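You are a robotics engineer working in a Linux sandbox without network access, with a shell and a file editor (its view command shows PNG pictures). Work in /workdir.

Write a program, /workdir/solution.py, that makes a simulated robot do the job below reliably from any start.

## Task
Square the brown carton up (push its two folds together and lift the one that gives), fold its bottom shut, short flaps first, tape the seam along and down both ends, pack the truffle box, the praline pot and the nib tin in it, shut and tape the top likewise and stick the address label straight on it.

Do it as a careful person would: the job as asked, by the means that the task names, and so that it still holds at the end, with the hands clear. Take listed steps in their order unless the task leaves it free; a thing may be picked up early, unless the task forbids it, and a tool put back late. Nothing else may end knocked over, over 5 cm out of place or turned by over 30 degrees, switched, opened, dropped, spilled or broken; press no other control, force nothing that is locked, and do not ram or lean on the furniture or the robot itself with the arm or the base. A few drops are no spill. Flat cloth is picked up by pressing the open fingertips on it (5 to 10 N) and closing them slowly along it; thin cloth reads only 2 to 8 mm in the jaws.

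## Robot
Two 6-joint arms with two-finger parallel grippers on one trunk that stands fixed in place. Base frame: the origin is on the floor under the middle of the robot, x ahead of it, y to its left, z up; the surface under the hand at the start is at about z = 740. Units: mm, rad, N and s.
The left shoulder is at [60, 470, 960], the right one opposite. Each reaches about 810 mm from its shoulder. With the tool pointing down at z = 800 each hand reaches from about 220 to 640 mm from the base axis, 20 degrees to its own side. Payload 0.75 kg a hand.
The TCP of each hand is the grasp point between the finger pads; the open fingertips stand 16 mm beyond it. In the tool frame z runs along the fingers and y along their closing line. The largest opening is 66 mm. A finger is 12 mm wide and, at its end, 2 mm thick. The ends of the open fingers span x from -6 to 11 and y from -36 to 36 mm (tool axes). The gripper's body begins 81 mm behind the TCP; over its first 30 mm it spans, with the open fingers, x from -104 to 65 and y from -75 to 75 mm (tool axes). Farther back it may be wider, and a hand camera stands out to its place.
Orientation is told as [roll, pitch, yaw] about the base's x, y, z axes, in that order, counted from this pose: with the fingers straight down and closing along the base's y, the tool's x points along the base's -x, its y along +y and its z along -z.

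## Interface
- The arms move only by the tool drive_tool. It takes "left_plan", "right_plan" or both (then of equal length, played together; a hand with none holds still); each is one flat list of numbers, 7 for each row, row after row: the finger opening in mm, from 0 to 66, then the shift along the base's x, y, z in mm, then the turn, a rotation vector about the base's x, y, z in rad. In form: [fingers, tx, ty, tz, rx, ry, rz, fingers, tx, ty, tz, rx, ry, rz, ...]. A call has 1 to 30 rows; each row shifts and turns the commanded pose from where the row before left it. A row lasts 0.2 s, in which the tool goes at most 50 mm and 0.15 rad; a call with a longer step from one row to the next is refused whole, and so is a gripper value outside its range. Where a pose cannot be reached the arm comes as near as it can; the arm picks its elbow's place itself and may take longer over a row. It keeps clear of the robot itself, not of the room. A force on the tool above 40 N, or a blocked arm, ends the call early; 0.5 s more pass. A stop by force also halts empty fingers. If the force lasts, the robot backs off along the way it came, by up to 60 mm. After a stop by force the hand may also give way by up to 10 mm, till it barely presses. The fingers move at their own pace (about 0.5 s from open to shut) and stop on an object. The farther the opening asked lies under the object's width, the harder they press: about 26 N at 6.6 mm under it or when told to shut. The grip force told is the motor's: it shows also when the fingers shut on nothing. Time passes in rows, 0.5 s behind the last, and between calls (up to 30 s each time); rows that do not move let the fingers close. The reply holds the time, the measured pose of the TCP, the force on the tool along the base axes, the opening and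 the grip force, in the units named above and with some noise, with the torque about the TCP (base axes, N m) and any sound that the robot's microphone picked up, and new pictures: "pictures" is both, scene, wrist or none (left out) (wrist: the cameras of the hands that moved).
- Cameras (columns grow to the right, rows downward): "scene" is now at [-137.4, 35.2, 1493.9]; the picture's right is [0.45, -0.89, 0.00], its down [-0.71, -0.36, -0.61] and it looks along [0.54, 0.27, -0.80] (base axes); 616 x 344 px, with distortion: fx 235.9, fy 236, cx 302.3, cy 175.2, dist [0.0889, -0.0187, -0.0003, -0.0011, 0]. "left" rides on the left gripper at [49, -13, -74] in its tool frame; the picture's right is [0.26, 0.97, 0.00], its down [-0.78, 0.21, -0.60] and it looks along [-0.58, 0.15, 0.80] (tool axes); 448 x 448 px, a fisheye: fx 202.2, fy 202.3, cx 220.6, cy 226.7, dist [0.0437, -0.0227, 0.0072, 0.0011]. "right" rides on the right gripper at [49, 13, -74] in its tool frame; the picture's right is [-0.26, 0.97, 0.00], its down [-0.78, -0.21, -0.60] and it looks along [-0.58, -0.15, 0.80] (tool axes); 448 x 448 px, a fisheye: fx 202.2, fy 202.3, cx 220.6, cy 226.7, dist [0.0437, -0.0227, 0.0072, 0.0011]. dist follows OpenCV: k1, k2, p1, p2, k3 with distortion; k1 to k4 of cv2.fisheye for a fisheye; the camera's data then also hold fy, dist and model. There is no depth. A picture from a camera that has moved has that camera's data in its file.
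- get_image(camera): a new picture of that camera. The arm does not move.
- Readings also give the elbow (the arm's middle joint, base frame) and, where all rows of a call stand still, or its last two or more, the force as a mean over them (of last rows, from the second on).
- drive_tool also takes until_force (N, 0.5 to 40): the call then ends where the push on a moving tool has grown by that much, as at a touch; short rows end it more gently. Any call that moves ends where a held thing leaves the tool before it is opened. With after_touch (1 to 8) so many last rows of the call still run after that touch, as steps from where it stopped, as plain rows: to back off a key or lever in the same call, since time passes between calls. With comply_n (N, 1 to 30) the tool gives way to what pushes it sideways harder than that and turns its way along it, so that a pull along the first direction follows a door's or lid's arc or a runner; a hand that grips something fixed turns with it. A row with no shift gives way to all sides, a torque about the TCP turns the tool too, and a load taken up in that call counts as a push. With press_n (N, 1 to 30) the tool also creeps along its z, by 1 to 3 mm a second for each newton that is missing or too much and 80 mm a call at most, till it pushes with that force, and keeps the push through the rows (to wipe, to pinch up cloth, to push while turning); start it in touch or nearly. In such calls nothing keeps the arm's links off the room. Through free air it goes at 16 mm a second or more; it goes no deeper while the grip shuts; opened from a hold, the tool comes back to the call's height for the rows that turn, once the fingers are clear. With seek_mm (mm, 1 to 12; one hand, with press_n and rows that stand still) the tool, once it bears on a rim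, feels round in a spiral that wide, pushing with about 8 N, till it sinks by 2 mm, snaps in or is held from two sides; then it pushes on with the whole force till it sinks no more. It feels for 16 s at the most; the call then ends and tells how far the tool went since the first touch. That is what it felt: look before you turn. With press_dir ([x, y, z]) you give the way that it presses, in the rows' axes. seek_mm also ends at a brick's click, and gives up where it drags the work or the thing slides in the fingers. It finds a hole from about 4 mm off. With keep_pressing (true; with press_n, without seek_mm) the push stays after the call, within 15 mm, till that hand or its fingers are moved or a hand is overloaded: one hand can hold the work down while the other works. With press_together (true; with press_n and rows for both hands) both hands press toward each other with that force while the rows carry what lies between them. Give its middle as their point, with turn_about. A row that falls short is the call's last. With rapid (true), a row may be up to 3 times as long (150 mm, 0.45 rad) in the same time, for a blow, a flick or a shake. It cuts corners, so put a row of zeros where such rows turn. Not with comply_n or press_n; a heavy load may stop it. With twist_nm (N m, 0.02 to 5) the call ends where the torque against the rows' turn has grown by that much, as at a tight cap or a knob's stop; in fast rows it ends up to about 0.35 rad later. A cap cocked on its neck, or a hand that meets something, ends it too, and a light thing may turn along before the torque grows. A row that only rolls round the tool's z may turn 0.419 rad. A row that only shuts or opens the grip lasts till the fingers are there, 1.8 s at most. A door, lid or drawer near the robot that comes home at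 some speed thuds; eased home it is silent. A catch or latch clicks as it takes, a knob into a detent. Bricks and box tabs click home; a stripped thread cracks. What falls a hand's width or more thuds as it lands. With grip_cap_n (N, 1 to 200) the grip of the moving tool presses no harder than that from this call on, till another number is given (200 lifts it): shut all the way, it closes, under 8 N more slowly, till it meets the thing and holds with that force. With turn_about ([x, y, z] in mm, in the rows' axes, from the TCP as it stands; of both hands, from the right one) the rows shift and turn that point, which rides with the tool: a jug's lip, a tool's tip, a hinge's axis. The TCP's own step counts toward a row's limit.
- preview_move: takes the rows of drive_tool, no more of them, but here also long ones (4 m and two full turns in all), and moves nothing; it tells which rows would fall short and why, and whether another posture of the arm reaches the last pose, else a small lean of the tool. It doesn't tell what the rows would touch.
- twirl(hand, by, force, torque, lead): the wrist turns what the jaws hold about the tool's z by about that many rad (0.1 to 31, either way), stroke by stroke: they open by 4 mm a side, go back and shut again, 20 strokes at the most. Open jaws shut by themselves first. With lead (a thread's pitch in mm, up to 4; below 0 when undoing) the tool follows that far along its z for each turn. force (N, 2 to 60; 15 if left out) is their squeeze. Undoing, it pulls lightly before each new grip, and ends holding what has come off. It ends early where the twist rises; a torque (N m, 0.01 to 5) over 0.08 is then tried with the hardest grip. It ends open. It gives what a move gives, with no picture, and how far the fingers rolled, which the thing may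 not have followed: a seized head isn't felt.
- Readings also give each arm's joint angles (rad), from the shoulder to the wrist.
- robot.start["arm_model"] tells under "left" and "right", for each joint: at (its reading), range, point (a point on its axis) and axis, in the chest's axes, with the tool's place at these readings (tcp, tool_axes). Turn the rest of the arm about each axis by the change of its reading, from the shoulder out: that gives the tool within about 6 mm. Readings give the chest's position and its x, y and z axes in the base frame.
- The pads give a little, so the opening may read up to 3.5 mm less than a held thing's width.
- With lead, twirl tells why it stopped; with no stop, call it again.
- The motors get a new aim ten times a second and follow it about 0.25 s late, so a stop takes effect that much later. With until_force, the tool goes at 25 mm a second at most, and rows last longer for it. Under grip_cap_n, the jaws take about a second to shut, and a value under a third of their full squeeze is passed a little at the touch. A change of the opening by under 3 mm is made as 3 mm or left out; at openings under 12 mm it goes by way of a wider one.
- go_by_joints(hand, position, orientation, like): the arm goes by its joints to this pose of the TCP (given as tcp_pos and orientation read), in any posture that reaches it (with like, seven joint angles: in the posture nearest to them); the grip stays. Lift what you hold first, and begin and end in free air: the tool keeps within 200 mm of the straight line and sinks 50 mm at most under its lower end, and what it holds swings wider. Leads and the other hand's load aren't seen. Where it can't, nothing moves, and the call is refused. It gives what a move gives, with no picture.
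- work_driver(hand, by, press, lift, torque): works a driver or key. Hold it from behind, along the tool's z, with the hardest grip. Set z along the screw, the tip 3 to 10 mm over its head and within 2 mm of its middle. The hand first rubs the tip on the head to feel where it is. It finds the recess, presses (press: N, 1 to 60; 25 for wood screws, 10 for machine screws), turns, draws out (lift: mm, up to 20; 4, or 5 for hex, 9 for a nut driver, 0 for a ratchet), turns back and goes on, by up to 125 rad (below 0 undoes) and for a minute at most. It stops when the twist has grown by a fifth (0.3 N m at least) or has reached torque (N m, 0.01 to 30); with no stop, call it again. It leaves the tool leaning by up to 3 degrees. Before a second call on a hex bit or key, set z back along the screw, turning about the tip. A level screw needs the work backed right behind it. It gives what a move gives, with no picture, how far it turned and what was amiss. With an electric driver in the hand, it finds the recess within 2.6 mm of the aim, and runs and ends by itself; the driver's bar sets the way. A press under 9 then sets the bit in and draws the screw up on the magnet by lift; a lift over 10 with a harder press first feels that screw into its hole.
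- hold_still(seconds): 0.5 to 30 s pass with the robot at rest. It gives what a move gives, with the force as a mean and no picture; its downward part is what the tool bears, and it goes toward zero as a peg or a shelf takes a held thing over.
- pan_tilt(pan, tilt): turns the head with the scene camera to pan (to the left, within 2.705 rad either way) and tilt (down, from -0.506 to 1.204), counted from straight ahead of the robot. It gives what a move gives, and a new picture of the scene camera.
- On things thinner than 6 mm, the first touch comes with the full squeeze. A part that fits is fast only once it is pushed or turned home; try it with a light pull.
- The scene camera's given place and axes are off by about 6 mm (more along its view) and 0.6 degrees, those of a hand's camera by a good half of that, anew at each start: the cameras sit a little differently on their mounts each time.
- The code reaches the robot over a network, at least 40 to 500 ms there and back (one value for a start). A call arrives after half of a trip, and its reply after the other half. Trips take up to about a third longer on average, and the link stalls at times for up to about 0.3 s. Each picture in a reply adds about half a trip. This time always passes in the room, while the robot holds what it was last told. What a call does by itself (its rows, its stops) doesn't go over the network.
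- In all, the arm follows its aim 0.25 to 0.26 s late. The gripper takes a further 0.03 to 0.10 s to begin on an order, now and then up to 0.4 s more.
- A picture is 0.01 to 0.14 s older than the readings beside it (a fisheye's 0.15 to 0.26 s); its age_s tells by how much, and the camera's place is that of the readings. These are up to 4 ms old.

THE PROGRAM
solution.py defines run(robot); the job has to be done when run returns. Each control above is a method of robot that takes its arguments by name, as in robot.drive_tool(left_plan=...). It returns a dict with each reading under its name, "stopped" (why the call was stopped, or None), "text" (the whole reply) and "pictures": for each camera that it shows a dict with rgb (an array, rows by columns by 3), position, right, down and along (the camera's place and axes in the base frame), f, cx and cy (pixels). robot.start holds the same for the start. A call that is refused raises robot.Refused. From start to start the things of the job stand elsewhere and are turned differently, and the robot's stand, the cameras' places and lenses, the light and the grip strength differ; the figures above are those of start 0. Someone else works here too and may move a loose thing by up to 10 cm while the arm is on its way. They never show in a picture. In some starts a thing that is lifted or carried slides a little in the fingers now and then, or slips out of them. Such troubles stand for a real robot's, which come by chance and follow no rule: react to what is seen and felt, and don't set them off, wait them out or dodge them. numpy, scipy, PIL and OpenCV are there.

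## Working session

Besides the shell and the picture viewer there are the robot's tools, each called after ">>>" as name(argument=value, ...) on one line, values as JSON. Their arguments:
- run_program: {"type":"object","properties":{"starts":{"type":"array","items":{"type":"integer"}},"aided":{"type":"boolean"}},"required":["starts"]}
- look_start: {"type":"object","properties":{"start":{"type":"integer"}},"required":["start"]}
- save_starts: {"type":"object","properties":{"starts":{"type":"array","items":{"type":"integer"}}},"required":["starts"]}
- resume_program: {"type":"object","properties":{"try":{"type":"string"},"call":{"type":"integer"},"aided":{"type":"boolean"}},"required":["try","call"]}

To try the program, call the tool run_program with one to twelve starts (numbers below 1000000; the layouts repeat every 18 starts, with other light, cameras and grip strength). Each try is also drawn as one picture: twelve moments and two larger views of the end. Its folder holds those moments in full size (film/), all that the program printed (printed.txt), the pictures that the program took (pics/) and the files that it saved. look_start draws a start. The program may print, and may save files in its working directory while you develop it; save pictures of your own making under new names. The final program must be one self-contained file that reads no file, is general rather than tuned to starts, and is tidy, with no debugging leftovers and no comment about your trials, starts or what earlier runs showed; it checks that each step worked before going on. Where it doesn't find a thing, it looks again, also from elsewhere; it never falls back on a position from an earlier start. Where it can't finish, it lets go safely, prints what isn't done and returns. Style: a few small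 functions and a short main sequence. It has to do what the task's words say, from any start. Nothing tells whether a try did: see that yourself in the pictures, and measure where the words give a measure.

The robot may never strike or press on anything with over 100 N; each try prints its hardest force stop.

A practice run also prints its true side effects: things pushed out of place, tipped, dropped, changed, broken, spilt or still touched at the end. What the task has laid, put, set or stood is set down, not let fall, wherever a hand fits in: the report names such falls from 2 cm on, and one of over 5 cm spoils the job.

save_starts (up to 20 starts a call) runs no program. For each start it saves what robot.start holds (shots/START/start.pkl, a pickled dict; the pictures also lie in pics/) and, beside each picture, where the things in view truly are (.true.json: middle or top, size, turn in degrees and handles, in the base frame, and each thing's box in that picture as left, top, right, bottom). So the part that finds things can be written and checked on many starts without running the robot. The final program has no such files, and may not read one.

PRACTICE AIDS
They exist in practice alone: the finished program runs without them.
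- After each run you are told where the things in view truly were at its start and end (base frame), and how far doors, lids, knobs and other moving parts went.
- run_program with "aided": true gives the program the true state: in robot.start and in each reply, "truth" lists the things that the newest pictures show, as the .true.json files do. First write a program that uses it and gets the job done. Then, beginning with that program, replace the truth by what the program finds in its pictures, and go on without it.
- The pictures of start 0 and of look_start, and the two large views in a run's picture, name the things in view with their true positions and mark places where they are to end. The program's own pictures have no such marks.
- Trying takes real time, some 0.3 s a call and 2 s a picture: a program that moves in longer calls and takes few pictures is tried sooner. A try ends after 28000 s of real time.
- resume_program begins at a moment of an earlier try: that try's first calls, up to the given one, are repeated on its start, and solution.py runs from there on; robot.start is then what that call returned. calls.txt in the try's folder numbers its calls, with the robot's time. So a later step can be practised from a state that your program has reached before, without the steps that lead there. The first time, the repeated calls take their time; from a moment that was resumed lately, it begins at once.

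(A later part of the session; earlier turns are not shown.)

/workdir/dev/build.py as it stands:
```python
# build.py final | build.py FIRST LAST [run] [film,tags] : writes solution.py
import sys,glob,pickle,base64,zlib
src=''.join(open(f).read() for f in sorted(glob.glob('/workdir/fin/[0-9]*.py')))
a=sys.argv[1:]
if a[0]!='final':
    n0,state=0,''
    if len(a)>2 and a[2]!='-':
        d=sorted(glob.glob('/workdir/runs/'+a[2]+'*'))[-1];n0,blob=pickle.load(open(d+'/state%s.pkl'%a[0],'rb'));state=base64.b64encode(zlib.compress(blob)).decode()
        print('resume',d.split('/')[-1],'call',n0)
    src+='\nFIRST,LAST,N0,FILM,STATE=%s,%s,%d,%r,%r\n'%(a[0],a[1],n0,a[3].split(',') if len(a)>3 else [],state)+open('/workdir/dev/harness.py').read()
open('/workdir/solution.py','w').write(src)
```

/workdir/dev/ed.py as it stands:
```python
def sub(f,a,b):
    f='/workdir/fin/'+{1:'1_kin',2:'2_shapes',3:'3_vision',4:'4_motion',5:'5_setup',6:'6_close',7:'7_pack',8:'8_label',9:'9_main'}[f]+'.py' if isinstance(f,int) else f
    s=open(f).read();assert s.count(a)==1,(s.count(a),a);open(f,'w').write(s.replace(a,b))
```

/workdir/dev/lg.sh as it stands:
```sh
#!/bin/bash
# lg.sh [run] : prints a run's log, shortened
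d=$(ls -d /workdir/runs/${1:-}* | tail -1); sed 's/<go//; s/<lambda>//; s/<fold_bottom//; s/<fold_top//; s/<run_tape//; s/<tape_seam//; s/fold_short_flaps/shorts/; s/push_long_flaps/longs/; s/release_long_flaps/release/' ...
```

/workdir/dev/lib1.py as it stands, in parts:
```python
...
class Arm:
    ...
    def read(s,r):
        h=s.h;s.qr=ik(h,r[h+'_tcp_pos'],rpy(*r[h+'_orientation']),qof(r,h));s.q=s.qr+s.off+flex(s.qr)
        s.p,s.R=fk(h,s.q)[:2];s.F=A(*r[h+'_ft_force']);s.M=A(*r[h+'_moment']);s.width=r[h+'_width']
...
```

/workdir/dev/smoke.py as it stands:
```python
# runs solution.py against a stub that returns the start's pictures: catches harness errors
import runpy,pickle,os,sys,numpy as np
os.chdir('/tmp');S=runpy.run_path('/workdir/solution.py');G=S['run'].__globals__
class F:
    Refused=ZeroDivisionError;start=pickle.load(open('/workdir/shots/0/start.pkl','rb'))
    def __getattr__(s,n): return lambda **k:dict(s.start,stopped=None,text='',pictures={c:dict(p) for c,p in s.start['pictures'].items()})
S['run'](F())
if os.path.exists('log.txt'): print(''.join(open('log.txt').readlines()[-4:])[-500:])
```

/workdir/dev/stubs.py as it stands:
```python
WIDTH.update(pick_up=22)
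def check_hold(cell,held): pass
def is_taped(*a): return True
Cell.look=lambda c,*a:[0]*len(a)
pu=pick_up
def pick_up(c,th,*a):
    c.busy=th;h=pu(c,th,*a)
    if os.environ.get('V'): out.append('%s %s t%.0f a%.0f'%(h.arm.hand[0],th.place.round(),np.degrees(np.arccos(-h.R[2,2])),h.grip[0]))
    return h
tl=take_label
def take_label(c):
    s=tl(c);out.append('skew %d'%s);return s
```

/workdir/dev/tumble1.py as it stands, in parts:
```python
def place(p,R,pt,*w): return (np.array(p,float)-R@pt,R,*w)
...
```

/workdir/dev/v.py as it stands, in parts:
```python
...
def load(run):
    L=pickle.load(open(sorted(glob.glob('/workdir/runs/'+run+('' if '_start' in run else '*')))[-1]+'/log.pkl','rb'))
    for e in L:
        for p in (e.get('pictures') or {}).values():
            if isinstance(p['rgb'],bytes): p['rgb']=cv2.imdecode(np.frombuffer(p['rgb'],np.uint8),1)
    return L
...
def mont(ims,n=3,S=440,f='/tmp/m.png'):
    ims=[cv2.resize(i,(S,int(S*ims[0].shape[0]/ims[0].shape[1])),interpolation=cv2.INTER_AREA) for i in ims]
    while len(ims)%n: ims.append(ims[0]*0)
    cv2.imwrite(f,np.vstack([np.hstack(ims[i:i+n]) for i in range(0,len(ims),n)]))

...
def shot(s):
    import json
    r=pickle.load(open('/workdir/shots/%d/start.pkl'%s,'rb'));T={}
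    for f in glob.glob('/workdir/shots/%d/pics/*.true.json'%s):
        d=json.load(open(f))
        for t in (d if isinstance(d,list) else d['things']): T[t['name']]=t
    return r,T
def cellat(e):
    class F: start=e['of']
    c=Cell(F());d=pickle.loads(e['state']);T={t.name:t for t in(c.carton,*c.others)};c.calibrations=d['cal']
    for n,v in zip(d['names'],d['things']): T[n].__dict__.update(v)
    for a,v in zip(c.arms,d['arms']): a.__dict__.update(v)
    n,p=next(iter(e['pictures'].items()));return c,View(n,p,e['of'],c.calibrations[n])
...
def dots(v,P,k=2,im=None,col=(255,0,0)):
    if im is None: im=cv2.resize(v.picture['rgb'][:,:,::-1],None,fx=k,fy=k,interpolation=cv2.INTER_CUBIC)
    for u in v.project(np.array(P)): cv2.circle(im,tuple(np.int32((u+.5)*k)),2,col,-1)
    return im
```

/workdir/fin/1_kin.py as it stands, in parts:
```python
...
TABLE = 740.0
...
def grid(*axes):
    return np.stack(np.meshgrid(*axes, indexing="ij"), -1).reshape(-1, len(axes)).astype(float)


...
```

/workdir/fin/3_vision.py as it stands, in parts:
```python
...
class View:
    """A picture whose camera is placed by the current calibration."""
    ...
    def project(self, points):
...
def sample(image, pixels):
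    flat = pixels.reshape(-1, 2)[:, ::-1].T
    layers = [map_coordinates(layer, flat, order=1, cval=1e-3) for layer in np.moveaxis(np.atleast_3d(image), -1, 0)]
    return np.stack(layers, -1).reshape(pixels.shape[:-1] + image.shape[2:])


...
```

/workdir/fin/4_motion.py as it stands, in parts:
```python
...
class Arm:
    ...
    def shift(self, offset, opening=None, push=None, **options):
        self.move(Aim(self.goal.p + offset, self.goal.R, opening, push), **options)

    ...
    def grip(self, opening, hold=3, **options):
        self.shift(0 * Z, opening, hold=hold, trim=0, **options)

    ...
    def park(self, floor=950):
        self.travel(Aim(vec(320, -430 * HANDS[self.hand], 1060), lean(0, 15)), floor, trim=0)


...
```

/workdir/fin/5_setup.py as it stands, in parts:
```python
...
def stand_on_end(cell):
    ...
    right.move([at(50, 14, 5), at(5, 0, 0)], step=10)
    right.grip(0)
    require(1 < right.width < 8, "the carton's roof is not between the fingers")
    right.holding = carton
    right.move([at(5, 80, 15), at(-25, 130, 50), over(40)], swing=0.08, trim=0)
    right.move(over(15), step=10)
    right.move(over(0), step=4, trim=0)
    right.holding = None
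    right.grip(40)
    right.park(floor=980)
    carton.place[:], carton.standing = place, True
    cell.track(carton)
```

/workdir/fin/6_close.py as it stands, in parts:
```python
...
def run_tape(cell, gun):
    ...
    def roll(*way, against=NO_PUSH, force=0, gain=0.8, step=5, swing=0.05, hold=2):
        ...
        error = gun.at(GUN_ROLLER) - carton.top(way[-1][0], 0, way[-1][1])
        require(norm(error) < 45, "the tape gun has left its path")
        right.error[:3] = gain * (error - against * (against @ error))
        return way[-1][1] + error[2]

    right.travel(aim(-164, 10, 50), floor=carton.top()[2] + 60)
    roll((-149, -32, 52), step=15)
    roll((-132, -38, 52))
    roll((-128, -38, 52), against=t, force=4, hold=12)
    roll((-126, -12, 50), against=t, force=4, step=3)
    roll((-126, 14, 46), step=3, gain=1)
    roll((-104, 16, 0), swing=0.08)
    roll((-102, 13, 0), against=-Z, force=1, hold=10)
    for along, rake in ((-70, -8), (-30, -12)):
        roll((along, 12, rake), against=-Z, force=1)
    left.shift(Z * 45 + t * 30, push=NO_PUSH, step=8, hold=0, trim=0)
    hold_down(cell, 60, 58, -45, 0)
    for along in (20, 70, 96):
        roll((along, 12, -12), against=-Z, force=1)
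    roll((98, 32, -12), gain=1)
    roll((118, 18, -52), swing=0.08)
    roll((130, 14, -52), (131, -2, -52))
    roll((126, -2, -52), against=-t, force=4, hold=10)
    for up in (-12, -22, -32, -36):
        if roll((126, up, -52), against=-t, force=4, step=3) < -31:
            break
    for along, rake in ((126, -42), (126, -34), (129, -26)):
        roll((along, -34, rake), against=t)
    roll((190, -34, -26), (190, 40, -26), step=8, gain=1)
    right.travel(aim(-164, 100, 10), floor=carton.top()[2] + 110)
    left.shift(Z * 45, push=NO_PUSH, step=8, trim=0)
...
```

View /tmp/m.png

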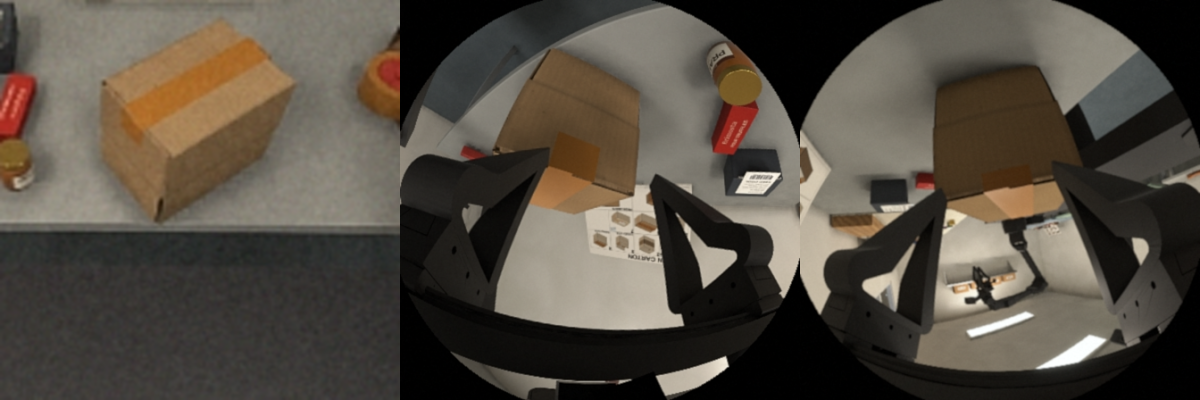

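```bash
cd /workdir && for r in 074_start1 073 068; do dev/lg.sh $r | awk '/== step (5|11)/{p=1} p' | grep -E "^[0-9]+ roll|>>" | head -7 | cut -c1-90; done; python3 - <<'E'
exec(open('/workdir/dev/v.py').read())
L=[e for e in load('074_start1') if e.get('tag','').startswith('roll') and e['call']=='drive_tool']
print(L[2]['text'][:900])
E
```

```text
176 roll R[599,-397,972] e[2,1,5] F[0,-1,-2] w22.0 
178 roll R[584,-388,953] e[-2,-4,-9] F[12,-3,-8] w22.0 
180 roll R[576,-385,956] e[-9,-5,-5] F[14,-5,-6] w22.0 
   >> heard: rip
182 roll R[571,-381,991] e[-11,-5,-1] F[14,-6,-7] w22.0 
   >> heard: rip
184 roll R[559,-356,1028] e[-18,15,-2] F[3,0,-8] w22.0 
475 roll R[559,-420,894] e[3,-1,3] F[0,0,-2] w21.6 
477 roll R[548,-406,878] e[1,-1,-8] F[9,-3,-9] w21.6 
479 roll R[544,-403,880] e[-1,-2,-6] F[10,-5,-9] w21.6 
   >> heard: rip
481 roll R[539,-401,914] e[-4,-3,-3] F[12,-8,-9] w21.8 
   >> heard: rip
483 roll R[531,-379,954] e[-7,13,0] F[6,0,-7] w21.8 
184 roll R[604,-389,971] e[1,0,4] F[1,-2,-2] w21.8 
186 roll R[595,-379,959] e[2,-3,-9] F[13,-3,-7] w21.8 
   >> heard: rip
188 roll R[586,-378,960] e[-4,-5,-8] F[14,-6,-6] w21.8 
   >> heard: rip
190 roll R[582,-374,987] e[-6,-5,-6] F[13,-7,-7] w21.8 
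   >> heard: rip
time_s: 397.7
left_tcp_pos: [403.4, -130.8, 934.2]
left_orientation: [-0.047, -0.878, -0.899]
left_ft_force: [-0.3, 0.2, 16.6]
left_mean force: [-0.05, 0.19, 16.52]
left_moment: [-0.04, -0.11, 0.02]
left_width: 66.0
left_finger_force: 0.2
left_joint angles: [1.077, 0.754, 0.0, 1.073, -0.209, 0.449, 0.304]
left_elbow: [177.8, 250.9, 1138.0]
right_tcp_pos: [573.0, -378.2, 945.0]
right_orientation: [1.003, -0.359, 0.035]
right_ft_force: [13.6, -5.3, -6.4]
right_mean force: [13.0, -4.48, -6.7]
right_moment: [-0.35, -0.09, 0.24]
right_width: 22.0
right_finger_force: 20.9
right_joint angles: [-0.161, 0.593, 0.0, 1.424, 1.096, 1.332, -0.805]
right_elbow: [273.7, -504.9, 1175.1]
right joints allow a turn about the tool's z of: [3.84, -2.269]
chest position: [-0.2, 0.1, 959.9]
chest axes: [[1.0, 0.0, 0.0001], [0.0, 1.0, 0.0001], [-0.0001, -0.0001, 1.0]]
head pan, tilt: [0.002, 0.951]
```

```bash
cd /workdir
python3 - <<'E'
exec(open('/workdir/dev/ed.py').read())
sub(5,"""    right.grip(40)
    right.park(floor=980)
    carton.place[:], carton.standing = place, True
""","""    carton.place[:], carton.standing = place, True
    right.grip(40)
    right.shift(Z * 105, step=15, hold=0, trim=0)
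    right.park(floor=carton.rim)
""")
sub(6,"roll((-128, -38, 52), against=t, force=4, hold=12)","roll((-128, -38, 52), against=t, force=4, hold=28)")
sub(6,"against=-t, force=4, hold=10)","against=-t, force=4, hold=14)")
E
L=3 python3 dev/dry2.py 0 2 6; python3 dev/build.py 0 12 && python3 dev/smoke.py | tail -3
```

```text
0 Rjump=4(stand_on_end:148) Rlim=-4(stand_on_end:154q3) Rreach=-3(stand_on_end:154) 
2 Rjump=4(stand_on_end:148) Rlim=-4(stand_on_end:154q3) Rreach=-3(stand_on_end:154) 
6 Rjump=4(stand_on_end:148) Rlim=-4(stand_on_end:154q3) Rreach=-3(stand_on_end:154) 

== end call 96 cpu 11
```

>>> run_program(starts=[2,3,6], aided=true)

```text
start 2: the program ran to its end; ended at 269 s after 112 calls; force stops 0; side effects: none; picture: runs/075_start2/film.png
truly, at the start (base frame, mm): truffle box middle [585.0, 83.0, 757.0], turned -62.0 degrees; brown carton inside top [469.0, -113.0, 818.0], turned -89.0 degrees; praline pot middle [472.0, 274.0, 773.0], turned 31.0 degrees; nib tin middle [414.0, 148.0, 776.0], turned 168.0 degrees; address label middle [616.0, 263.0, 815.0], turned -122.0 degrees; brown carton front bottom flap middle [425.0, -114.0, 742.0], turned to 0.0 degrees (shut 90.0, open 0.0); brown carton left bottom flap middle [429.0, -79.0, 748.0], turned to 0.0 degrees (shut 90.0, open 0.0); brown carton back bottom flap middle [427.0, -264.0, 751.0], turned to 0.0 degrees (shut 90.0, open 0.0); brown carton left wall middle [511.0, -78.0, 748.0], turned to 2.0 degrees (shut 90.0, open 0.0); brown carton back wall middle [514.0, -263.0, 751.0], turned to 178.0 degrees (shut 90.0, open 0.0); label feeder middle [638.0, 249.0, 777.0], turned -122.0 degrees; brown carton left top flap middle [594.0, -77.0, 748.0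], turned to 0.0 degrees (shut 90.0, open 0.0); brown carton front top flap middle [598.0, -112.0, 742.0], turned to 0.0 degrees (shut 90.0, open 0.0); brown carton back top flap middle [600.0, -262.0, 751.0], turned to 0.0 degrees (shut 90.0, open 0.0)
truly, at the end (base frame, mm): brown carton middle [351.0, -194.0, 864.0], turned -53.0 degrees; truffle box middle [585.0, 83.0, 757.0], turned -62.0 degrees; brown carton inside top [412.0, -148.0, 906.0], turned -53.0 degrees; praline pot middle [472.0, 274.0, 773.0], turned 31.0 degrees; nib tin middle [414.0, 148.0, 776.0], turned 168.0 degrees; address label middle [616.0, 263.0, 815.0], turned -122.0 degrees; brown carton back bottom flap middle [476.0, -105.0, 950.0], turned to -0.8 degrees (shut 90.0, open 0.0); brown carton back wall middle [476.0, -105.0, 864.0], turned to 91.3 degrees (shut 90.0, open 0.0); brown carton right bottom flap middle [480.0, -240.0, 946.0], turned to -0.0 degrees (shut 90.0, open 0.0); brown carton left bottom flap middle [347.0, -60.0, 946.0], turned to 0.0 degrees (shut 90.0, open 0.0); brown carton back top flap middle [476.0, -105.0, 778.0], turned to 0.0 degrees (shut 90.0, open 0.0); brown carton right wall middle [480.0, -239.0, 864.0], turned to 88.7 degrees (shut 90.0, open 0.0); brown carton left wall middle [347.0, -60.0, 864.0], turned to 88.7 degrees (shut 90.0, open 0.0); brown carton front bottom flap middle [351.0, -194.0, 950.0], turned to 0.2 degrees (shut 90.0, open 0.0); brown carton right top flap middle [480.0, -239.0, 782.0], turned to 0.0 degrees (shut 90.0, open 0.0); brown carton left top flap middle [347.0, -60.0, 782.0], turned to -0.0 degrees (shut 90.0, open 0.0)
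truly, parts that move: brown carton front bottom flap turns from 90 (shut) to 0 (open) degrees: 0 at the start, 0 to 0.2 on the way, 0.2 at the end; brown carton left bottom flap turns from 90 (shut) to 0 (open) degrees: 0 at the start, 0 to 0 on the way, 0 at the end; brown carton back bottom flap turns from 90 (shut) to 0 (open) degrees: 0 at the start, -0.8 to 0 on the way, -0.8 at the end; brown carton left wall turns from 90 (shut) to 0 (open) degrees: 2 at the start, 2 to 135 on the way, 88.7 at the end; brown carton back wall turns from 90 (shut) to 0 (open) degrees: 178 at the start, 45 to 178 on the way, 91.3 at the end; brown carton left top flap turns from 90 (shut) to 0 (open) degrees: 0 at the start, 0 to 0 on the way, -0 at the end; brown carton front top flap turns from 90 (shut) to 0 (open) degrees: 0 at the start, 0 to 0.3 on the way, 0.3 at the end; brown carton back top flap turns from 90 (shut) to 0 (open) degrees: 0 at the start, 0 to 0 on the way, 0 at the end
abort

start 3: the program ran to its end; ended at 265 s after 108 calls; force stops 0; side effects: none; picture: runs/075_start3/film.png
truly, at the start (base frame, mm): brown carton middle [437.0, -92.0, 742.0], turned -69.0 degrees; truffle box middle [464.0, 281.0, 757.0], turned 29.0 degrees; brown carton inside top [398.0, -107.0, 818.0], turned -69.0 degrees; praline pot middle [399.0, 171.0, 773.0], turned 175.0 degrees; nib tin middle [342.0, 308.0, 776.0], turned 168.0 degrees; address label middle [641.0, 169.0, 815.0], turned -61.0 degrees; brown carton left bottom flap middle [348.0, -89.0, 748.0], turned to 0.0 degrees (shut 90.0, open 0.0); brown carton front bottom flap middle [357.0, -123.0, 742.0], turned to 0.0 degrees (shut 90.0, open 0.0); brown carton left wall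 middle [425.0, -59.0, 748.0], turned to 2.0 degrees (shut 90.0, open 0.0); brown carton left top flap middle [501.0, -30.0, 748.0], turned to 0.0 degrees (shut 90.0, open 0.0); label feeder middle [664.0, 182.0, 777.0], turned -61.0 degrees; brown carton back bottom flap middle [411.0, -263.0, 751.0], turned to 0.0 degrees (shut 90.0, open 0.0); brown carton front top flap middle [518.0, -61.0, 742.0], turned to 0.0 degrees (shut 90.0, open 0.0); brown carton back wall middle [491.0, -232.0, 751.0], turned to 178.0 degrees (shut 90.0, open 0.0); brown carton back top flap middle [572.0, -201.0, 751.0], turned to 0.0 degrees (shut 90.0, open 0.0)
truly, at the end (base frame, mm): brown carton middle [346.0, -197.0, 864.0], turned -53.0 degrees; truffle box middle [464.0, 281.0, 757.0], turned 29.0 degrees; brown carton inside top [408.0, -151.0, 906.0], turned -53.0 degrees; praline pot middle [399.0, 171.0, 773.0], turned 175.0 degrees; nib tin middle [342.0, 308.0, 776.0], turned 168.0 degrees; address label middle [641.0, 169.0, 815.0], turned -61.0 degrees; brown carton back bottom flap middle [471.0, -107.0, 950.0], turned to -1.1 degrees (shut 90.0, open 0.0); brown carton back wall middle [471.0, -107.0, 864.0], turned to 90.9 degrees (shut 90.0, open 0.0); brown carton back top flap middle [471.0, -107.0, 778.0], turned to 0.0 degrees (shut 90.0, open 0.0); brown carton right bottom flap middle [475.0, -242.0, 946.0], turned to -0.0 degrees (shut 90.0, open 0.0); brown carton left bottom flap middle [342.0, -62.0, 946.0], turned to -0.0 degrees (shut 90.0, open 0.0); brown carton right wall middle [475.0, -242.0, 864.0], turned to 89.1 degrees (shut 90.0, open 0.0); brown carton left wall middle [342.0, -62.0, 864.0], turned to 89.1 degrees (shut 90.0, open 0.0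); brown carton front bottom flap middle [346.0, -197.0, 950.0], turned to 0.3 degrees (shut 90.0, open 0.0); brown carton right top flap middle [475.0, -242.0, 782.0], turned to -0.0 degrees (shut 90.0, open 0.0); brown carton left top flap middle [342.0, -62.0, 782.0], turned to -0.0 degrees (shut 90.0, open 0.0)
truly, parts that move: brown carton left bottom flap turns from 90 (shut) to 0 (open) degrees: 0 at the start, 0 to 0 on the way, -0 at the end; brown carton front bottom flap turns from 90 (shut) to 0 (open) degrees: 0 at the start, 0 to 0.3 on the way, 0.3 at the end; brown carton left wall turns from 90 (shut) to 0 (open) degrees: 2 at the start, 2 to 135 on the way, 89.1 at the end; brown carton left top flap turns from 90 (shut) to 0 (open) degrees: 0 at the start, 0 to 0 on the way, -0 at the end; brown carton back bottom flap turns from 90 (shut) to 0 (open) degrees: 0 at the start, -1.1 to 0 on the way, -1.1 at the end; brown carton front top flap turns from 90 (shut) to 0 (open) degrees: 0 at the start, 0 to 0.3 on the way, 0.3 at the end; brown carton back wall turns from 90 (shut) to 0 (open) degrees: 178 at the start, 45 to 178 on the way, 90.9 at the end; brown carton back top flap turns from 90 (shut) to 0 (open) degrees: 0 at the start, 0 to 0 on the way, 0 at the end
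abort

start 6: the program ran to its end; ended at 236 s after 112 calls; force stops 0; side effects: none; picture: runs/075_start6/film.png
truly, at the start (base frame, mm): brown carton middle [395.0, -111.0, 742.0], turned -66.0 degrees; truffle box middle [475.0, 250.0, 757.0], turned 8.0 degrees; brown carton inside top [356.0, -128.0, 818.0], turned -66.0 degrees; praline pot middle [395.0, 113.0, 773.0], turned 51.0 degrees; nib tin middle [267.0, 304.0, 776.0], turned -92.0 degrees; address label middle [569.0, 57.0, 815.0], turned -67.0 degrees; brown carton left bottom flap middle [305.0, -112.0, 748.0], turned to 0.0 degrees (shut 90.0, open 0.0); brown carton front bottom flap middle [316.0, -146.0, 742.0], turned to 0.0 degrees (shut 90.0, open 0.0); brown carton left wall middle [380.0, -79.0, 748.0], turned to 2.0 degrees (shut 90.0, open 0.0); brown carton back bottom flap middle [376.0, -283.0, 751.0], turned to 0.0 degrees (shut 90.0, open 0.0); brown carton left top flap middle [456.0, -46.0, 748.0], turned to 0.0 degrees (shut 90.0, open 0.0); brown carton front top flap middle [474.0, -76.0, 742.0], turned to 0.0 degrees (shut 90.0, open 0.0); brown carton back wall middle [455.0, -248.0, 751.0], turned to 178.0 degrees (shut 90.0, open 0.0); brown carton back top flap middle [534.0, -213.0, 751.0], turned to 0.0 degrees (shut 90.0, open 0.0); label feeder middle [593.0, 67.0, 777.0], turned -67.0 degrees
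truly, at the end (base frame, mm): brown carton middle [351.0, -195.0, 864.0], turned -53.0 degrees; truffle box middle [475.0, 250.0, 757.0], turned 8.0 degrees; brown carton inside top [413.0, -149.0, 906.0], turned -53.0 degrees; praline pot middle [395.0, 113.0, 773.0], turned 51.0 degrees; nib tin middle [267.0, 304.0, 776.0], turned -92.0 degrees; address label middle [569.0, 57.0, 815.0], turned -67.0 degrees; brown carton back bottom flap middle [476.0, -105.0, 950.0], turned to 0.0 degrees (shut 90.0, open 0.0); brown carton back wall middle [476.0, -105.0, 864.0], turned to 91.2 degrees (shut 90.0, open 0.0); brown carton back top flap middle [476.0, -105.0, 778.0], turned to 0.5 degrees (shut 90.0, open 0.0); brown carton left bottom flap middle [347.0, -60.0, 946.0], turned to 0.0 degrees (shut 90.0, open 0.0); brown carton right bottom flap middle [480.0, -240.0, 946.0], turned to -0.0 degrees (shut 90.0, open 0.0); brown carton left wall middle [347.0, -60.0, 864.0], turned to 88.8 degrees (shut 90.0, open 0.0); brown carton right wall middle [480.0, -240.0, 864.0], turned to 88.8 degrees (shut 90.0, open 0.0); brown carton front bottom flap middle [352.0, -194.0, 950.0], turned to 1.2 degrees (shut 90.0, open 0.0); brown carton left top flap middle [347.0, -60.0, 782.0], turned to -0.0 degrees (shut 90.0, open 0.0); brown carton right top flap middle [480.0, -240.0, 782.0], turned to -0.0 degrees (shut 90.0, open 0.0)
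truly, parts that move: brown carton left bottom flap turns from 90 (shut) to 0 (open) degrees: 0 at the start, 0 to 0 on the way, 0 at the end; brown carton front bottom flap turns from 90 (shut) to 0 (open) degrees: 0 at the start, 0 to 1.2 on the way, 1.2 at the end; brown carton left wall turns from 90 (shut) to 0 (open) degrees: 2 at the start, 2 to 135 on the way, 88.8 at the end; brown carton back bottom flap turns from 90 (shut) to 0 (open) degrees: 0 at the start, 0 to 0 on the way, 0 at the end; brown carton left top flap turns from 90 (shut) to 0 (open) degrees: 0 at the start, 0 to 0 on the way, -0 at the end; brown carton front top flap turns from 90 (shut) to 0 (open) degrees: 0 at the start, 0 to 0.2 on the way, 0.2 at the end; brown carton back wall turns from 90 (shut) to 0 (open) degrees: 178 at the start, 45 to 178 on the way, 91.2 at the end; brown carton back top flap turns from 90 (shut) to 0 (open) degrees: 0 at the start, 0 to 0.5 on the way, 0.5 at the end
abort
```

```bash
cd /workdir
python3 - <<'E'
exec(open('/workdir/dev/ed.py').read())
sub(5,"""    right.shift(Z * 105, step=15, hold=0, trim=0)
""","")
E
python3 dev/dry2.py 2 3 6 | cut -c1-600; python3 dev/build.py 0 12 && python3 dev/smoke.py | tail -3
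```

```text
2 Rjump=4(stand_on_end:148) Rreach=8(run_tape:199) Ljump=7(run_tape:186) Rlim=3(turn_over:256q2) Rq5=8(set_down:216) Ljump=2(run_tape:186) skew 5 
3 Rjump=4(stand_on_end:148) Rreach=8(run_tape:199) Ljump=7(run_tape:186) Rlim=3(turn_over:256q2) Rq5=8(set_down:216) Ljump=2(run_tape:186) skew -15 
6 Rjump=4(stand_on_end:148) Rreach=8(run_tape:199) Ljump=7(run_tape:186) Rlim=3(turn_over:256q2) Rq5=8(set_down:216) Ljump=2(run_tape:186) skew -45 Llim=5(stick_label:59q6) Lcarton=6(take_label:31) 

== end call 96 cpu 11
```

>>> run_program(starts=[2,3,6], aided=true)

```text
start 2: the program ran to its end; ended at 687 s after 294 calls; force stops 0; side effects: order truffles on the floor; picture: runs/076_start2/film.png
truly, at the start (base frame, mm): truffle box middle [585.0, 83.0, 757.0], turned -62.0 degrees; brown carton inside top [469.0, -113.0, 818.0], turned -89.0 degrees; praline pot middle [472.0, 274.0, 773.0], turned 31.0 degrees; nib tin middle [414.0, 148.0, 776.0], turned 168.0 degrees; address label middle [616.0, 263.0, 815.0], turned -122.0 degrees; brown carton front bottom flap middle [425.0, -114.0, 742.0], turned to 0.0 degrees (shut 90.0, open 0.0); brown carton left bottom flap middle [429.0, -79.0, 748.0], turned to 0.0 degrees (shut 90.0, open 0.0); brown carton back bottom flap middle [427.0, -264.0, 751.0], turned to 0.0 degrees (shut 90.0, open 0.0); brown carton left wall middle [511.0, -78.0, 748.0], turned to 2.0 degrees (shut 90.0, open 0.0); brown carton back wall middle [514.0, -263.0, 751.0], turned to 178.0 degrees (shut 90.0, open 0.0); label feeder middle [638.0, 249.0, 777.0], turned -122.0 degrees; brown carton left top flap middle [594.0, -77.0, 748.0], turned to 0.0 degrees (shut 90.0, open 0.0); brown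 carton front top flap middle [598.0, -112.0, 742.0], turned to 0.0 degrees (shut 90.0, open 0.0); brown carton back top flap middle [600.0, -262.0, 751.0], turned to 0.0 degrees (shut 90.0, open 0.0)
truly, at the end (base frame, mm): brown carton middle [453.0, -120.0, 790.0], turned -55.0 degrees; truffle box middle [189.0, 243.0, 17.0], turned 118.0 degrees; brown carton inside top [390.0, -164.0, 748.0], turned -55.0 degrees; praline pot middle [472.0, 274.0, 773.0], turned 31.0 degrees; nib tin middle [414.0, 148.0, 776.0], turned 168.0 degrees; address label middle [616.0, 263.0, 815.0], turned -122.0 degrees; brown carton back top flap middle [331.0, -213.0, 876.0], turned to 0.2 degrees (shut 90.0, open 0.0); brown carton right top flap middle [456.0, -258.0, 872.0], turned to 0.0 degrees (shut 90.0, open 0.0); brown carton back wall middle [331.0, -213.0, 790.0], turned to 92.4 degrees (shut 90.0, open 0.0); brown carton right wall middle [456.0, -258.0, 790.0], turned to 87.6 degrees (shut 90.0, open 0.0); brown carton front top flap middle [452.0, -121.0, 876.0], turned to 1.1 degrees (shut 90.0, open 0.0); brown carton right bottom flap middle [433.0, -228.0, 746.0], turned to 89.9 degrees (shut 90.0, open 0.0); red tape gun middle [560.0, -502.0, 769.0], turned 18.0 degrees; brown carton left top flap middle [328.0, -75.0, 872.0], turned to -0.0 degrees (shut 90.0, open 0.0); brown carton front bottom flap middle [422.0, -142.0, 742.0], turned to 90.2 degrees (shut 90.0, open 0.0)
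truly, parts that move: brown carton front bottom flap turns from 90 (shut) to 0 (open) degrees: 0 at the start, 0 to 90.3 on the way, 90.2 at the end; brown carton left bottom flap turns from 90 (shut) to 0 (open) degrees: 0 at the start, 0 to 147.4 on the way, 89.9 at the end; brown carton back bottom flap turns from 90 (shut) to 0 (open) degrees: 0 at the start, -0.9 to 90.3 on the way, 90.2 at the end; brown carton left wall turns from 90 (shut) to 0 (open) degrees: 2 at the start, 2 to 135 on the way, 87.6 at the end; brown carton back wall turns from 90 (shut) to 0 (open) degrees: 178 at the start, 45 to 178 on the way, 92.4 at the end; brown carton left top flap turns from 90 (shut) to 0 (open) degrees: 0 at the start, 0 to 0 on the way, -0 at the end; brown carton front top flap turns from 90 (shut) to 0 (open) degrees: 0 at the start, 0 to 3.5 on the way, 1.1 at the end; brown carton back top flap turns from 90 (shut) to 0 (open) degrees: 0 at the start, -1.7 to 1 on the way, 0.2 at the end
abort

start 3: the program ran to its end; ended at 903 s after 381 calls; force stops 0; side effects: none; picture: runs/076_start3/film.png
truly, at the start (base frame, mm): brown carton middle [437.0, -92.0, 742.0], turned -69.0 degrees; truffle box middle [464.0, 281.0, 757.0], turned 29.0 degrees; brown carton inside top [398.0, -107.0, 818.0], turned -69.0 degrees; praline pot middle [399.0, 171.0, 773.0], turned 175.0 degrees; nib tin middle [342.0, 308.0, 776.0], turned 168.0 degrees; address label middle [641.0, 169.0, 815.0], turned -61.0 degrees; brown carton left bottom flap middle [348.0, -89.0, 748.0], turned to 0.0 degrees (shut 90.0, open 0.0); brown carton front bottom flap middle [357.0, -123.0, 742.0], turned to 0.0 degrees (shut 90.0, open 0.0); brown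 carton left wall middle [425.0, -59.0, 748.0], turned to 2.0 degrees (shut 90.0, open 0.0); brown carton left top flap middle [501.0, -30.0, 748.0], turned to 0.0 degrees (shut 90.0, open 0.0); label feeder middle [664.0, 182.0, 777.0], turned -61.0 degrees; brown carton back bottom flap middle [411.0, -263.0, 751.0], turned to 0.0 degrees (shut 90.0, open 0.0); brown carton front top flap middle [518.0, -61.0, 742.0], turned to 0.0 degrees (shut 90.0, open 0.0); brown carton back wall middle [491.0, -232.0, 751.0], turned to 178.0 degrees (shut 90.0, open 0.0); brown carton back top flap middle [572.0, -201.0, 751.0], turned to 0.0 degrees (shut 90.0, open 0.0)
truly, at the end (base frame, mm): brown carton middle [456.0, -122.0, 790.0], turned -56.0 degrees; truffle box middle [405.0, -182.0, 763.0], turned -147.0 degrees; praline pot middle [401.0, -124.0, 781.0], turned 168.0 degrees; nib tin middle [388.0, 127.0, 776.0], turned 167.0 degrees; address label middle [641.0, 169.0, 815.0], turned -61.0 degrees; brown carton left top flap middle [331.0, -74.0, 872.0], turned to -0.0 degrees (shut 90.0, open 0.0); brown carton left wall middle [331.0, -74.0, 790.0], turned to 87.5 degrees (shut 90.0, open 0.0); brown carton front top flap middle [456.0, -122.0, 876.0], turned to -0.1 degrees (shut 90.0, open 0.0); brown carton back top flap middle [331.0, -213.0, 876.0], turned to -0.2 degrees (shut 90.0, open 0.0); brown carton back wall middle [331.0, -212.0, 790.0], turned to 92.5 degrees (shut 90.0, open 0.0); label feeder middle [664.0, 182.0, 777.0], turned -61.0 degrees; brown carton right bottom flap middle [433.0, -230.0, 746.0], turned to 89.9 degrees (shut 90.0, open 0.0); brown carton right top flap middle [455.0, -261.0, 872.0], turned to 0.0 degrees (shut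 90.0, open 0.0); brown carton right wall middle [455.0, -261.0, 790.0], turned to 87.5 degrees (shut 90.0, open 0.0)
truly, parts that move: brown carton left bottom flap turns from 90 (shut) to 0 (open) degrees: 0 at the start, 0 to 149.3 on the way, 89.9 at the end; brown carton front bottom flap turns from 90 (shut) to 0 (open) degrees: 0 at the start, 0 to 90.3 on the way, 90.2 at the end; brown carton left wall turns from 90 (shut) to 0 (open) degrees: 2 at the start, 2 to 135 on the way, 87.5 at the end; brown carton left top flap turns from 90 (shut) to 0 (open) degrees: 0 at the start, 0 to 0 on the way, -0 at the end; brown carton back bottom flap turns from 90 (shut) to 0 (open) degrees: 0 at the start, 0 to 90.3 on the way, 90.2 at the end; brown carton front top flap turns from 90 (shut) to 0 (open) degrees: 0 at the start, -0.2 to 3.7 on the way, -0.1 at the end; brown carton back wall turns from 90 (shut) to 0 (open) degrees: 178 at the start, 45 to 178 on the way, 92.5 at the end; brown carton back top flap turns from 90 (shut) to 0 (open) degrees: 0 at the start, -1.7 to 0.7 on the way, -0.2 at the end
abort

start 6: the program ran to its end; ended at 1209 s after 581 calls; force stops 0; side effects: none; picture: runs/076_start6/film.png
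truly, at the start (base frame, mm): brown carton middle [395.0, -111.0, 742.0], turned -66.0 degrees; truffle box middle [475.0, 250.0, 757.0], turned 8.0 degrees; brown carton inside top [356.0, -128.0, 818.0], turned -66.0 degrees; praline pot middle [395.0, 113.0, 773.0], turned 51.0 degrees; nib tin middle [267.0, 304.0, 776.0], turned -92.0 degrees; address label middle [569.0, 57.0, 815.0], turned -67.0 degrees; brown carton left bottom flap middle [305.0, -112.0, 748.0], turned to 0.0 degrees (shut 90.0, open 0.0); brown carton front bottom flap middle [316.0, -146.0, 742.0], turned to 0.0 degrees (shut 90.0, open 0.0); brown carton left wall middle [380.0, -79.0, 748.0], turned to 2.0 degrees (shut 90.0, open 0.0); brown carton back bottom flap middle [376.0, -283.0, 751.0], turned to 0.0 degrees (shut 90.0, open 0.0); brown carton left top flap middle [456.0, -46.0, 748.0], turned to 0.0 degrees (shut 90.0, open 0.0); brown carton front top flap middle [474.0, -76.0, 742.0], turned to 0.0 degrees (shut 90.0, open 0.0); brown carton back wall middle [455.0, -248.0, 751.0], turned to 178.0 degrees (shut 90.0, open 0.0); brown carton back top flap middle [534.0, -213.0, 751.0], turned to 0.0 degrees (shut 90.0, open 0.0); label feeder middle [593.0, 67.0, 777.0], turned -67.0 degrees
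truly, at the end (base frame, mm): brown carton middle [452.0, -112.0, 790.0], turned -59.0 degrees; address label middle [416.0, -135.0, 840.0], turned -149.0 degrees; brown carton right top flap middle [425.0, -218.0, 834.0], turned to 89.9 degrees (shut 90.0, open 0.0); brown carton back top flap middle [356.0, -176.0, 838.0], turned to 90.2 degrees (shut 90.0, open 0.0); brown carton right wall middle [445.0, -250.0, 790.0], turned to 87.7 degrees (shut 90.0, open 0.0); brown carton back wall middle [324.0, -196.0, 790.0], turned to 92.3 degrees (shut 90.0, open 0.0); brown carton front top flap middle [420.0, -131.0, 838.0], turned to 90.2 degrees (shut 90.0, open 0.0); red tape gun middle [557.0, -440.0, 769.0], turned 13.0 degrees; brown carton left top flap middle [351.0, -90.0, 834.0], turned to 89.9 degrees (shut 90.0, open 0.0)
truly, parts that move: brown carton left bottom flap turns from 90 (shut) to 0 (open) degrees: 0 at the start, 0 to 147.3 on the way, 89.7 at the end; brown carton front bottom flap turns from 90 (shut) to 0 (open) degrees: 0 at the start, -1 to 90.3 on the way, 90 at the end; brown carton left wall turns from 90 (shut) to 0 (open) degrees: 2 at the start, 2 to 135 on the way, 87.7 at the end; brown carton back bottom flap turns from 90 (shut) to 0 (open) degrees: 0 at the start, -1.8 to 90.3 on the way, 90 at the end; brown carton left top flap turns from 90 (shut) to 0 (open) degrees: 0 at the start, -1.5 to 99.9 on the way, 89.9 at the end; brown carton front top flap turns from 90 (shut) to 0 (open) degrees: 0 at the start, -0.6 to 90.3 on the way, 90.2 at the end; brown carton back wall turns from 90 (shut) to 0 (open) degrees: 178 at the start, 45 to 178 on the way, 92.3 at the end; brown carton back top flap turns from 90 (shut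) to 0 (open) degrees: 0 at the start, -2 to 90.3 on the way, 90.2 at the end
```

```bash
cd /workdir; dev/lg.sh 076_start2 | awk '/== step 7/{p=1} p' | grep -v "^  File\|\^\^\|^$\|~~" | cut -c1-130 | head -24; echo; dev/lg.sh 076_start3 | awk '/== step 9/{p=1} p' | grep -v "^  File\|\^\^\|^$\|~~" | cut -c1-130 | tail -19; for s in 2 3 6; do dev/lg.sh 076_start$s | grep "   tape [lr]"; done
```

```text
== step 7 packing the truffle box call 273 cpu 14
  274 fit s carton [388,-166,126,88] q 99 err [-4.   0.9  1.5  0. ] z790
  275 fit s truffle box [583,86,-61] q 100 err [-2.4  3.1  0.8] z757
  276 fit s praline pot [463,273,0] q 100 err [-9.3 -0.8 -0. ] z773
  277 fit s nib tin [410,150,0] q 84 err [-3.8  1.6  0. ] z776
278 travel<pick_up L[585,85,849] e[2,-1,4] F[-11,7,1] w57.6 
  279 fit l truffle box [584,84,-62] q 100 err [-0.9  1.5  0.1] z757
280 pick_up<pack_next L[583,86,799] e[-1,1,-1] F[-7,5,2] w57.6 
281 pick_up<pack_next L[583,85,768] e[-1,1,-2] F[-10,6,2] w57.6 
282 pick_up<pack_next L[585,84,769] e[1,-1,-1] F[6,-4,5] w44.0 
283 lift_clear<pack_next L[586,85,855] e[2,0,-5] F[3,-2,-5] w44.0 
      held [98] slip [0,0,0,1,0,-1] vs truth [0,1,0] tilt 0
285 travel<set_down L[332,59,871] e[2,-1,6] F[6,-7,-3] w44.0 
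      held [98] slip [0,0,0,0,0,-2] vs truth [-1,1,0] tilt 1
287 set_down<pack_next L[330,61,818] e[0,1,2] F[0,1,0] w44.0 
288 set_down<pack_next L[329,61,793] e[-1,1,0] F[-1,1,1] w44.0 
289 set_down<pack_next L[330,61,778] e[0,1,0] F[-1,1,2] w44.0 
290 set_down<pack_next L[329,61,770] e[-1,1,-1] F[-2,1,2] w44.0 
291 set_down<pack_next L[329,60,770] e[-1,0,-1] F[-3,2,2] w58.1 
   >> heard: thud
292 set_down<pack_next L[330,58,868] e[0,-2,2] F[0,-1,-4] w58.0 
293 travel<park L[319,431,1068] e[-1,1,8] F[5,-1,2] w58.0 
  294 fit s truffle box [330,60,255] q 0 err [ 141. -183.  -43.] z17
  294 fit s truffle box [365,-70,215] q 0 err [ 176. -313.  -83.] z17

372 set_down<pack_next L[329,100,818] e[-1,0,-1] F[-1,0,2] w53.4 
373 set_down<pack_next L[330,101,804] e[0,1,0] F[0,-1,2] w53.4 
374 set_down<pack_next L[330,99,801] e[1,-1,4] F[-2,2,10] w53.4 
375 set_down<pack_next L[330,100,797] e[1,0,0] F[0,0,1] w65.9 
376 set_down<pack_next L[329,100,893] e[-1,0,1] F[0,0,-4] w65.9 
377 travel<park L[321,430,1067] e[1,0,7] F[4,-1,2] w65.9 
  378 fit s nib tin [334,100,0] q 86 err [0.5 2.7 0. ] z776
379 travel<pick_up R[333,104,880] e[0,5,3] F[0,-1,2] w65.9 
  380 fit r nib tin [328,104,0] q 13 err [-60.1 -23.2   0. ] z776
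  381 fit s nib tin [388,130,0] q 86 err [0.5 3.2 0. ] z776
    held = choose()
    require(room > 0, f"the {good.name} is out of the right hand's reach")
    raise Trouble(complaint)
<run_path>.Trouble: the nib tin is out of the right hand's reach
ABORT n right_grasp
    require(room > 0, f"the {good.name} is out of the right hand's reach")
    raise Trouble(complaint)
<run_path>.Trouble: the nib tin is out of the right hand's reach
== end call 381 cpu 18
    tape left [105,80,79,73,69,81,71,13,-1,5,2,2,-1]
    tape right [70,73,64,64,59,72,73,29,4,2,-2,-1,0]
    tape left [107,105,74,71,69,68,61,71,63,63,63,36,0]
    tape right [58,60,61,53,55,54,58,52,53,52,50,7,1]
    tape left [107,91,65,62,61,60,59,26,1,0,1,0,0]
    tape right [60,60,56,58,57,58,59,59,60,57,59,22,1]
    tape left [103,62,56,57,55,57,54,23,1,1,0,31,55]
    tape right [109,61,56,53,54,53,50,50,50,54,55,52,54]
```

```bash
cd /workdir && cat > /tmp/a.py <<'E'
exec(open('/workdir/dev/v.py').read())
S=dict((e['n'],cellat(e)) for e in load('076_start2') if e.get('call')=='get_image' and e['n']>=277)
print(list(S))
c,v=S[294];im=dots(v,grid((225,275,325),range(-500,500,40),[TABLE]))[200:560,300:900]
c,v=S[286];im2=cv2.resize(v.picture['rgb'][:,:,::-1],(360,360))
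cv2.imwrite('/tmp/m.png',np.hstack([im,im2]))
E
python3 /tmp/a.py
```

```text
[277, 279, 284, 286, 294]
```

View /tmp/m.png

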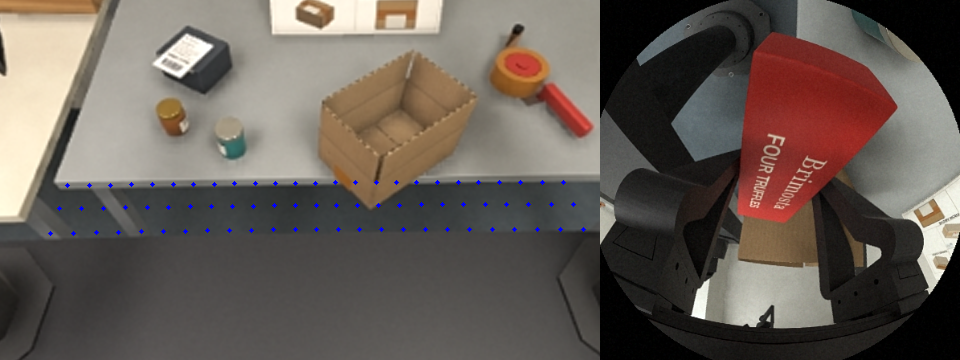

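```bash
cd /workdir
ls shots | tr '\n' ' '; cat > /tmp/a.py <<'E'
exec(open('/workdir/dev/v.py').read())
ims=[]
for s in sorted(int(x) for x in os.listdir('/workdir/shots')):
    r,T=shot(s);v=View('scene',r['pictures']['scene'],r,np.zeros(17))
    xs,ys=np.arange(170,470,2.5),np.arange(-300,600,5)
    P=grid(xs,ys,[TABLE]).reshape(len(xs),len(ys),3)
    rgb=sample(v.rgb,v.project(P));ims.append(np.uint8(np.clip(rgb[::-1,::-1,::-1]*140,0,255)))
    g=np.median(rgb[:,20:140,1],1);j=np.argmax(np.log(g[3:]/g[:-3]))
    print(s,xs[j]+3.75,g[j-3].round(2),g[j+6].round(2),end=' | ')
mont(ims,6,200)
E
python3 /tmp/a.py
```

```text
0 1 10 11 12 13 14 15 16 17 2 3 4 5 6 7 8 9 0 268.75 0.38 0.85 | 1 271.25 0.41 0.88 | 2 321.25 0.4 0.88 | 3 286.25 0.4 0.82 | 4 233.75 0.43 0.79 | 5 328.75 0.39 0.88 | 6 241.25 0.47 1.09 | 7 281.25 0.39 0.89 | 8 273.75 0.36 0.81 | 9 231.25 0.44 1.08 | 10 228.75 0.48 1.08 | 11 293.75 0.34 0.81 | 12 281.25 0.38 0.89 | 13 238.75 0.38 0.85 | 14 273.75 0.36 0.84 | 15 233.75 0.51 1.1 | 16 283.75 0.4 0.88 | 17 273.75 0.4 0.86 | 
```

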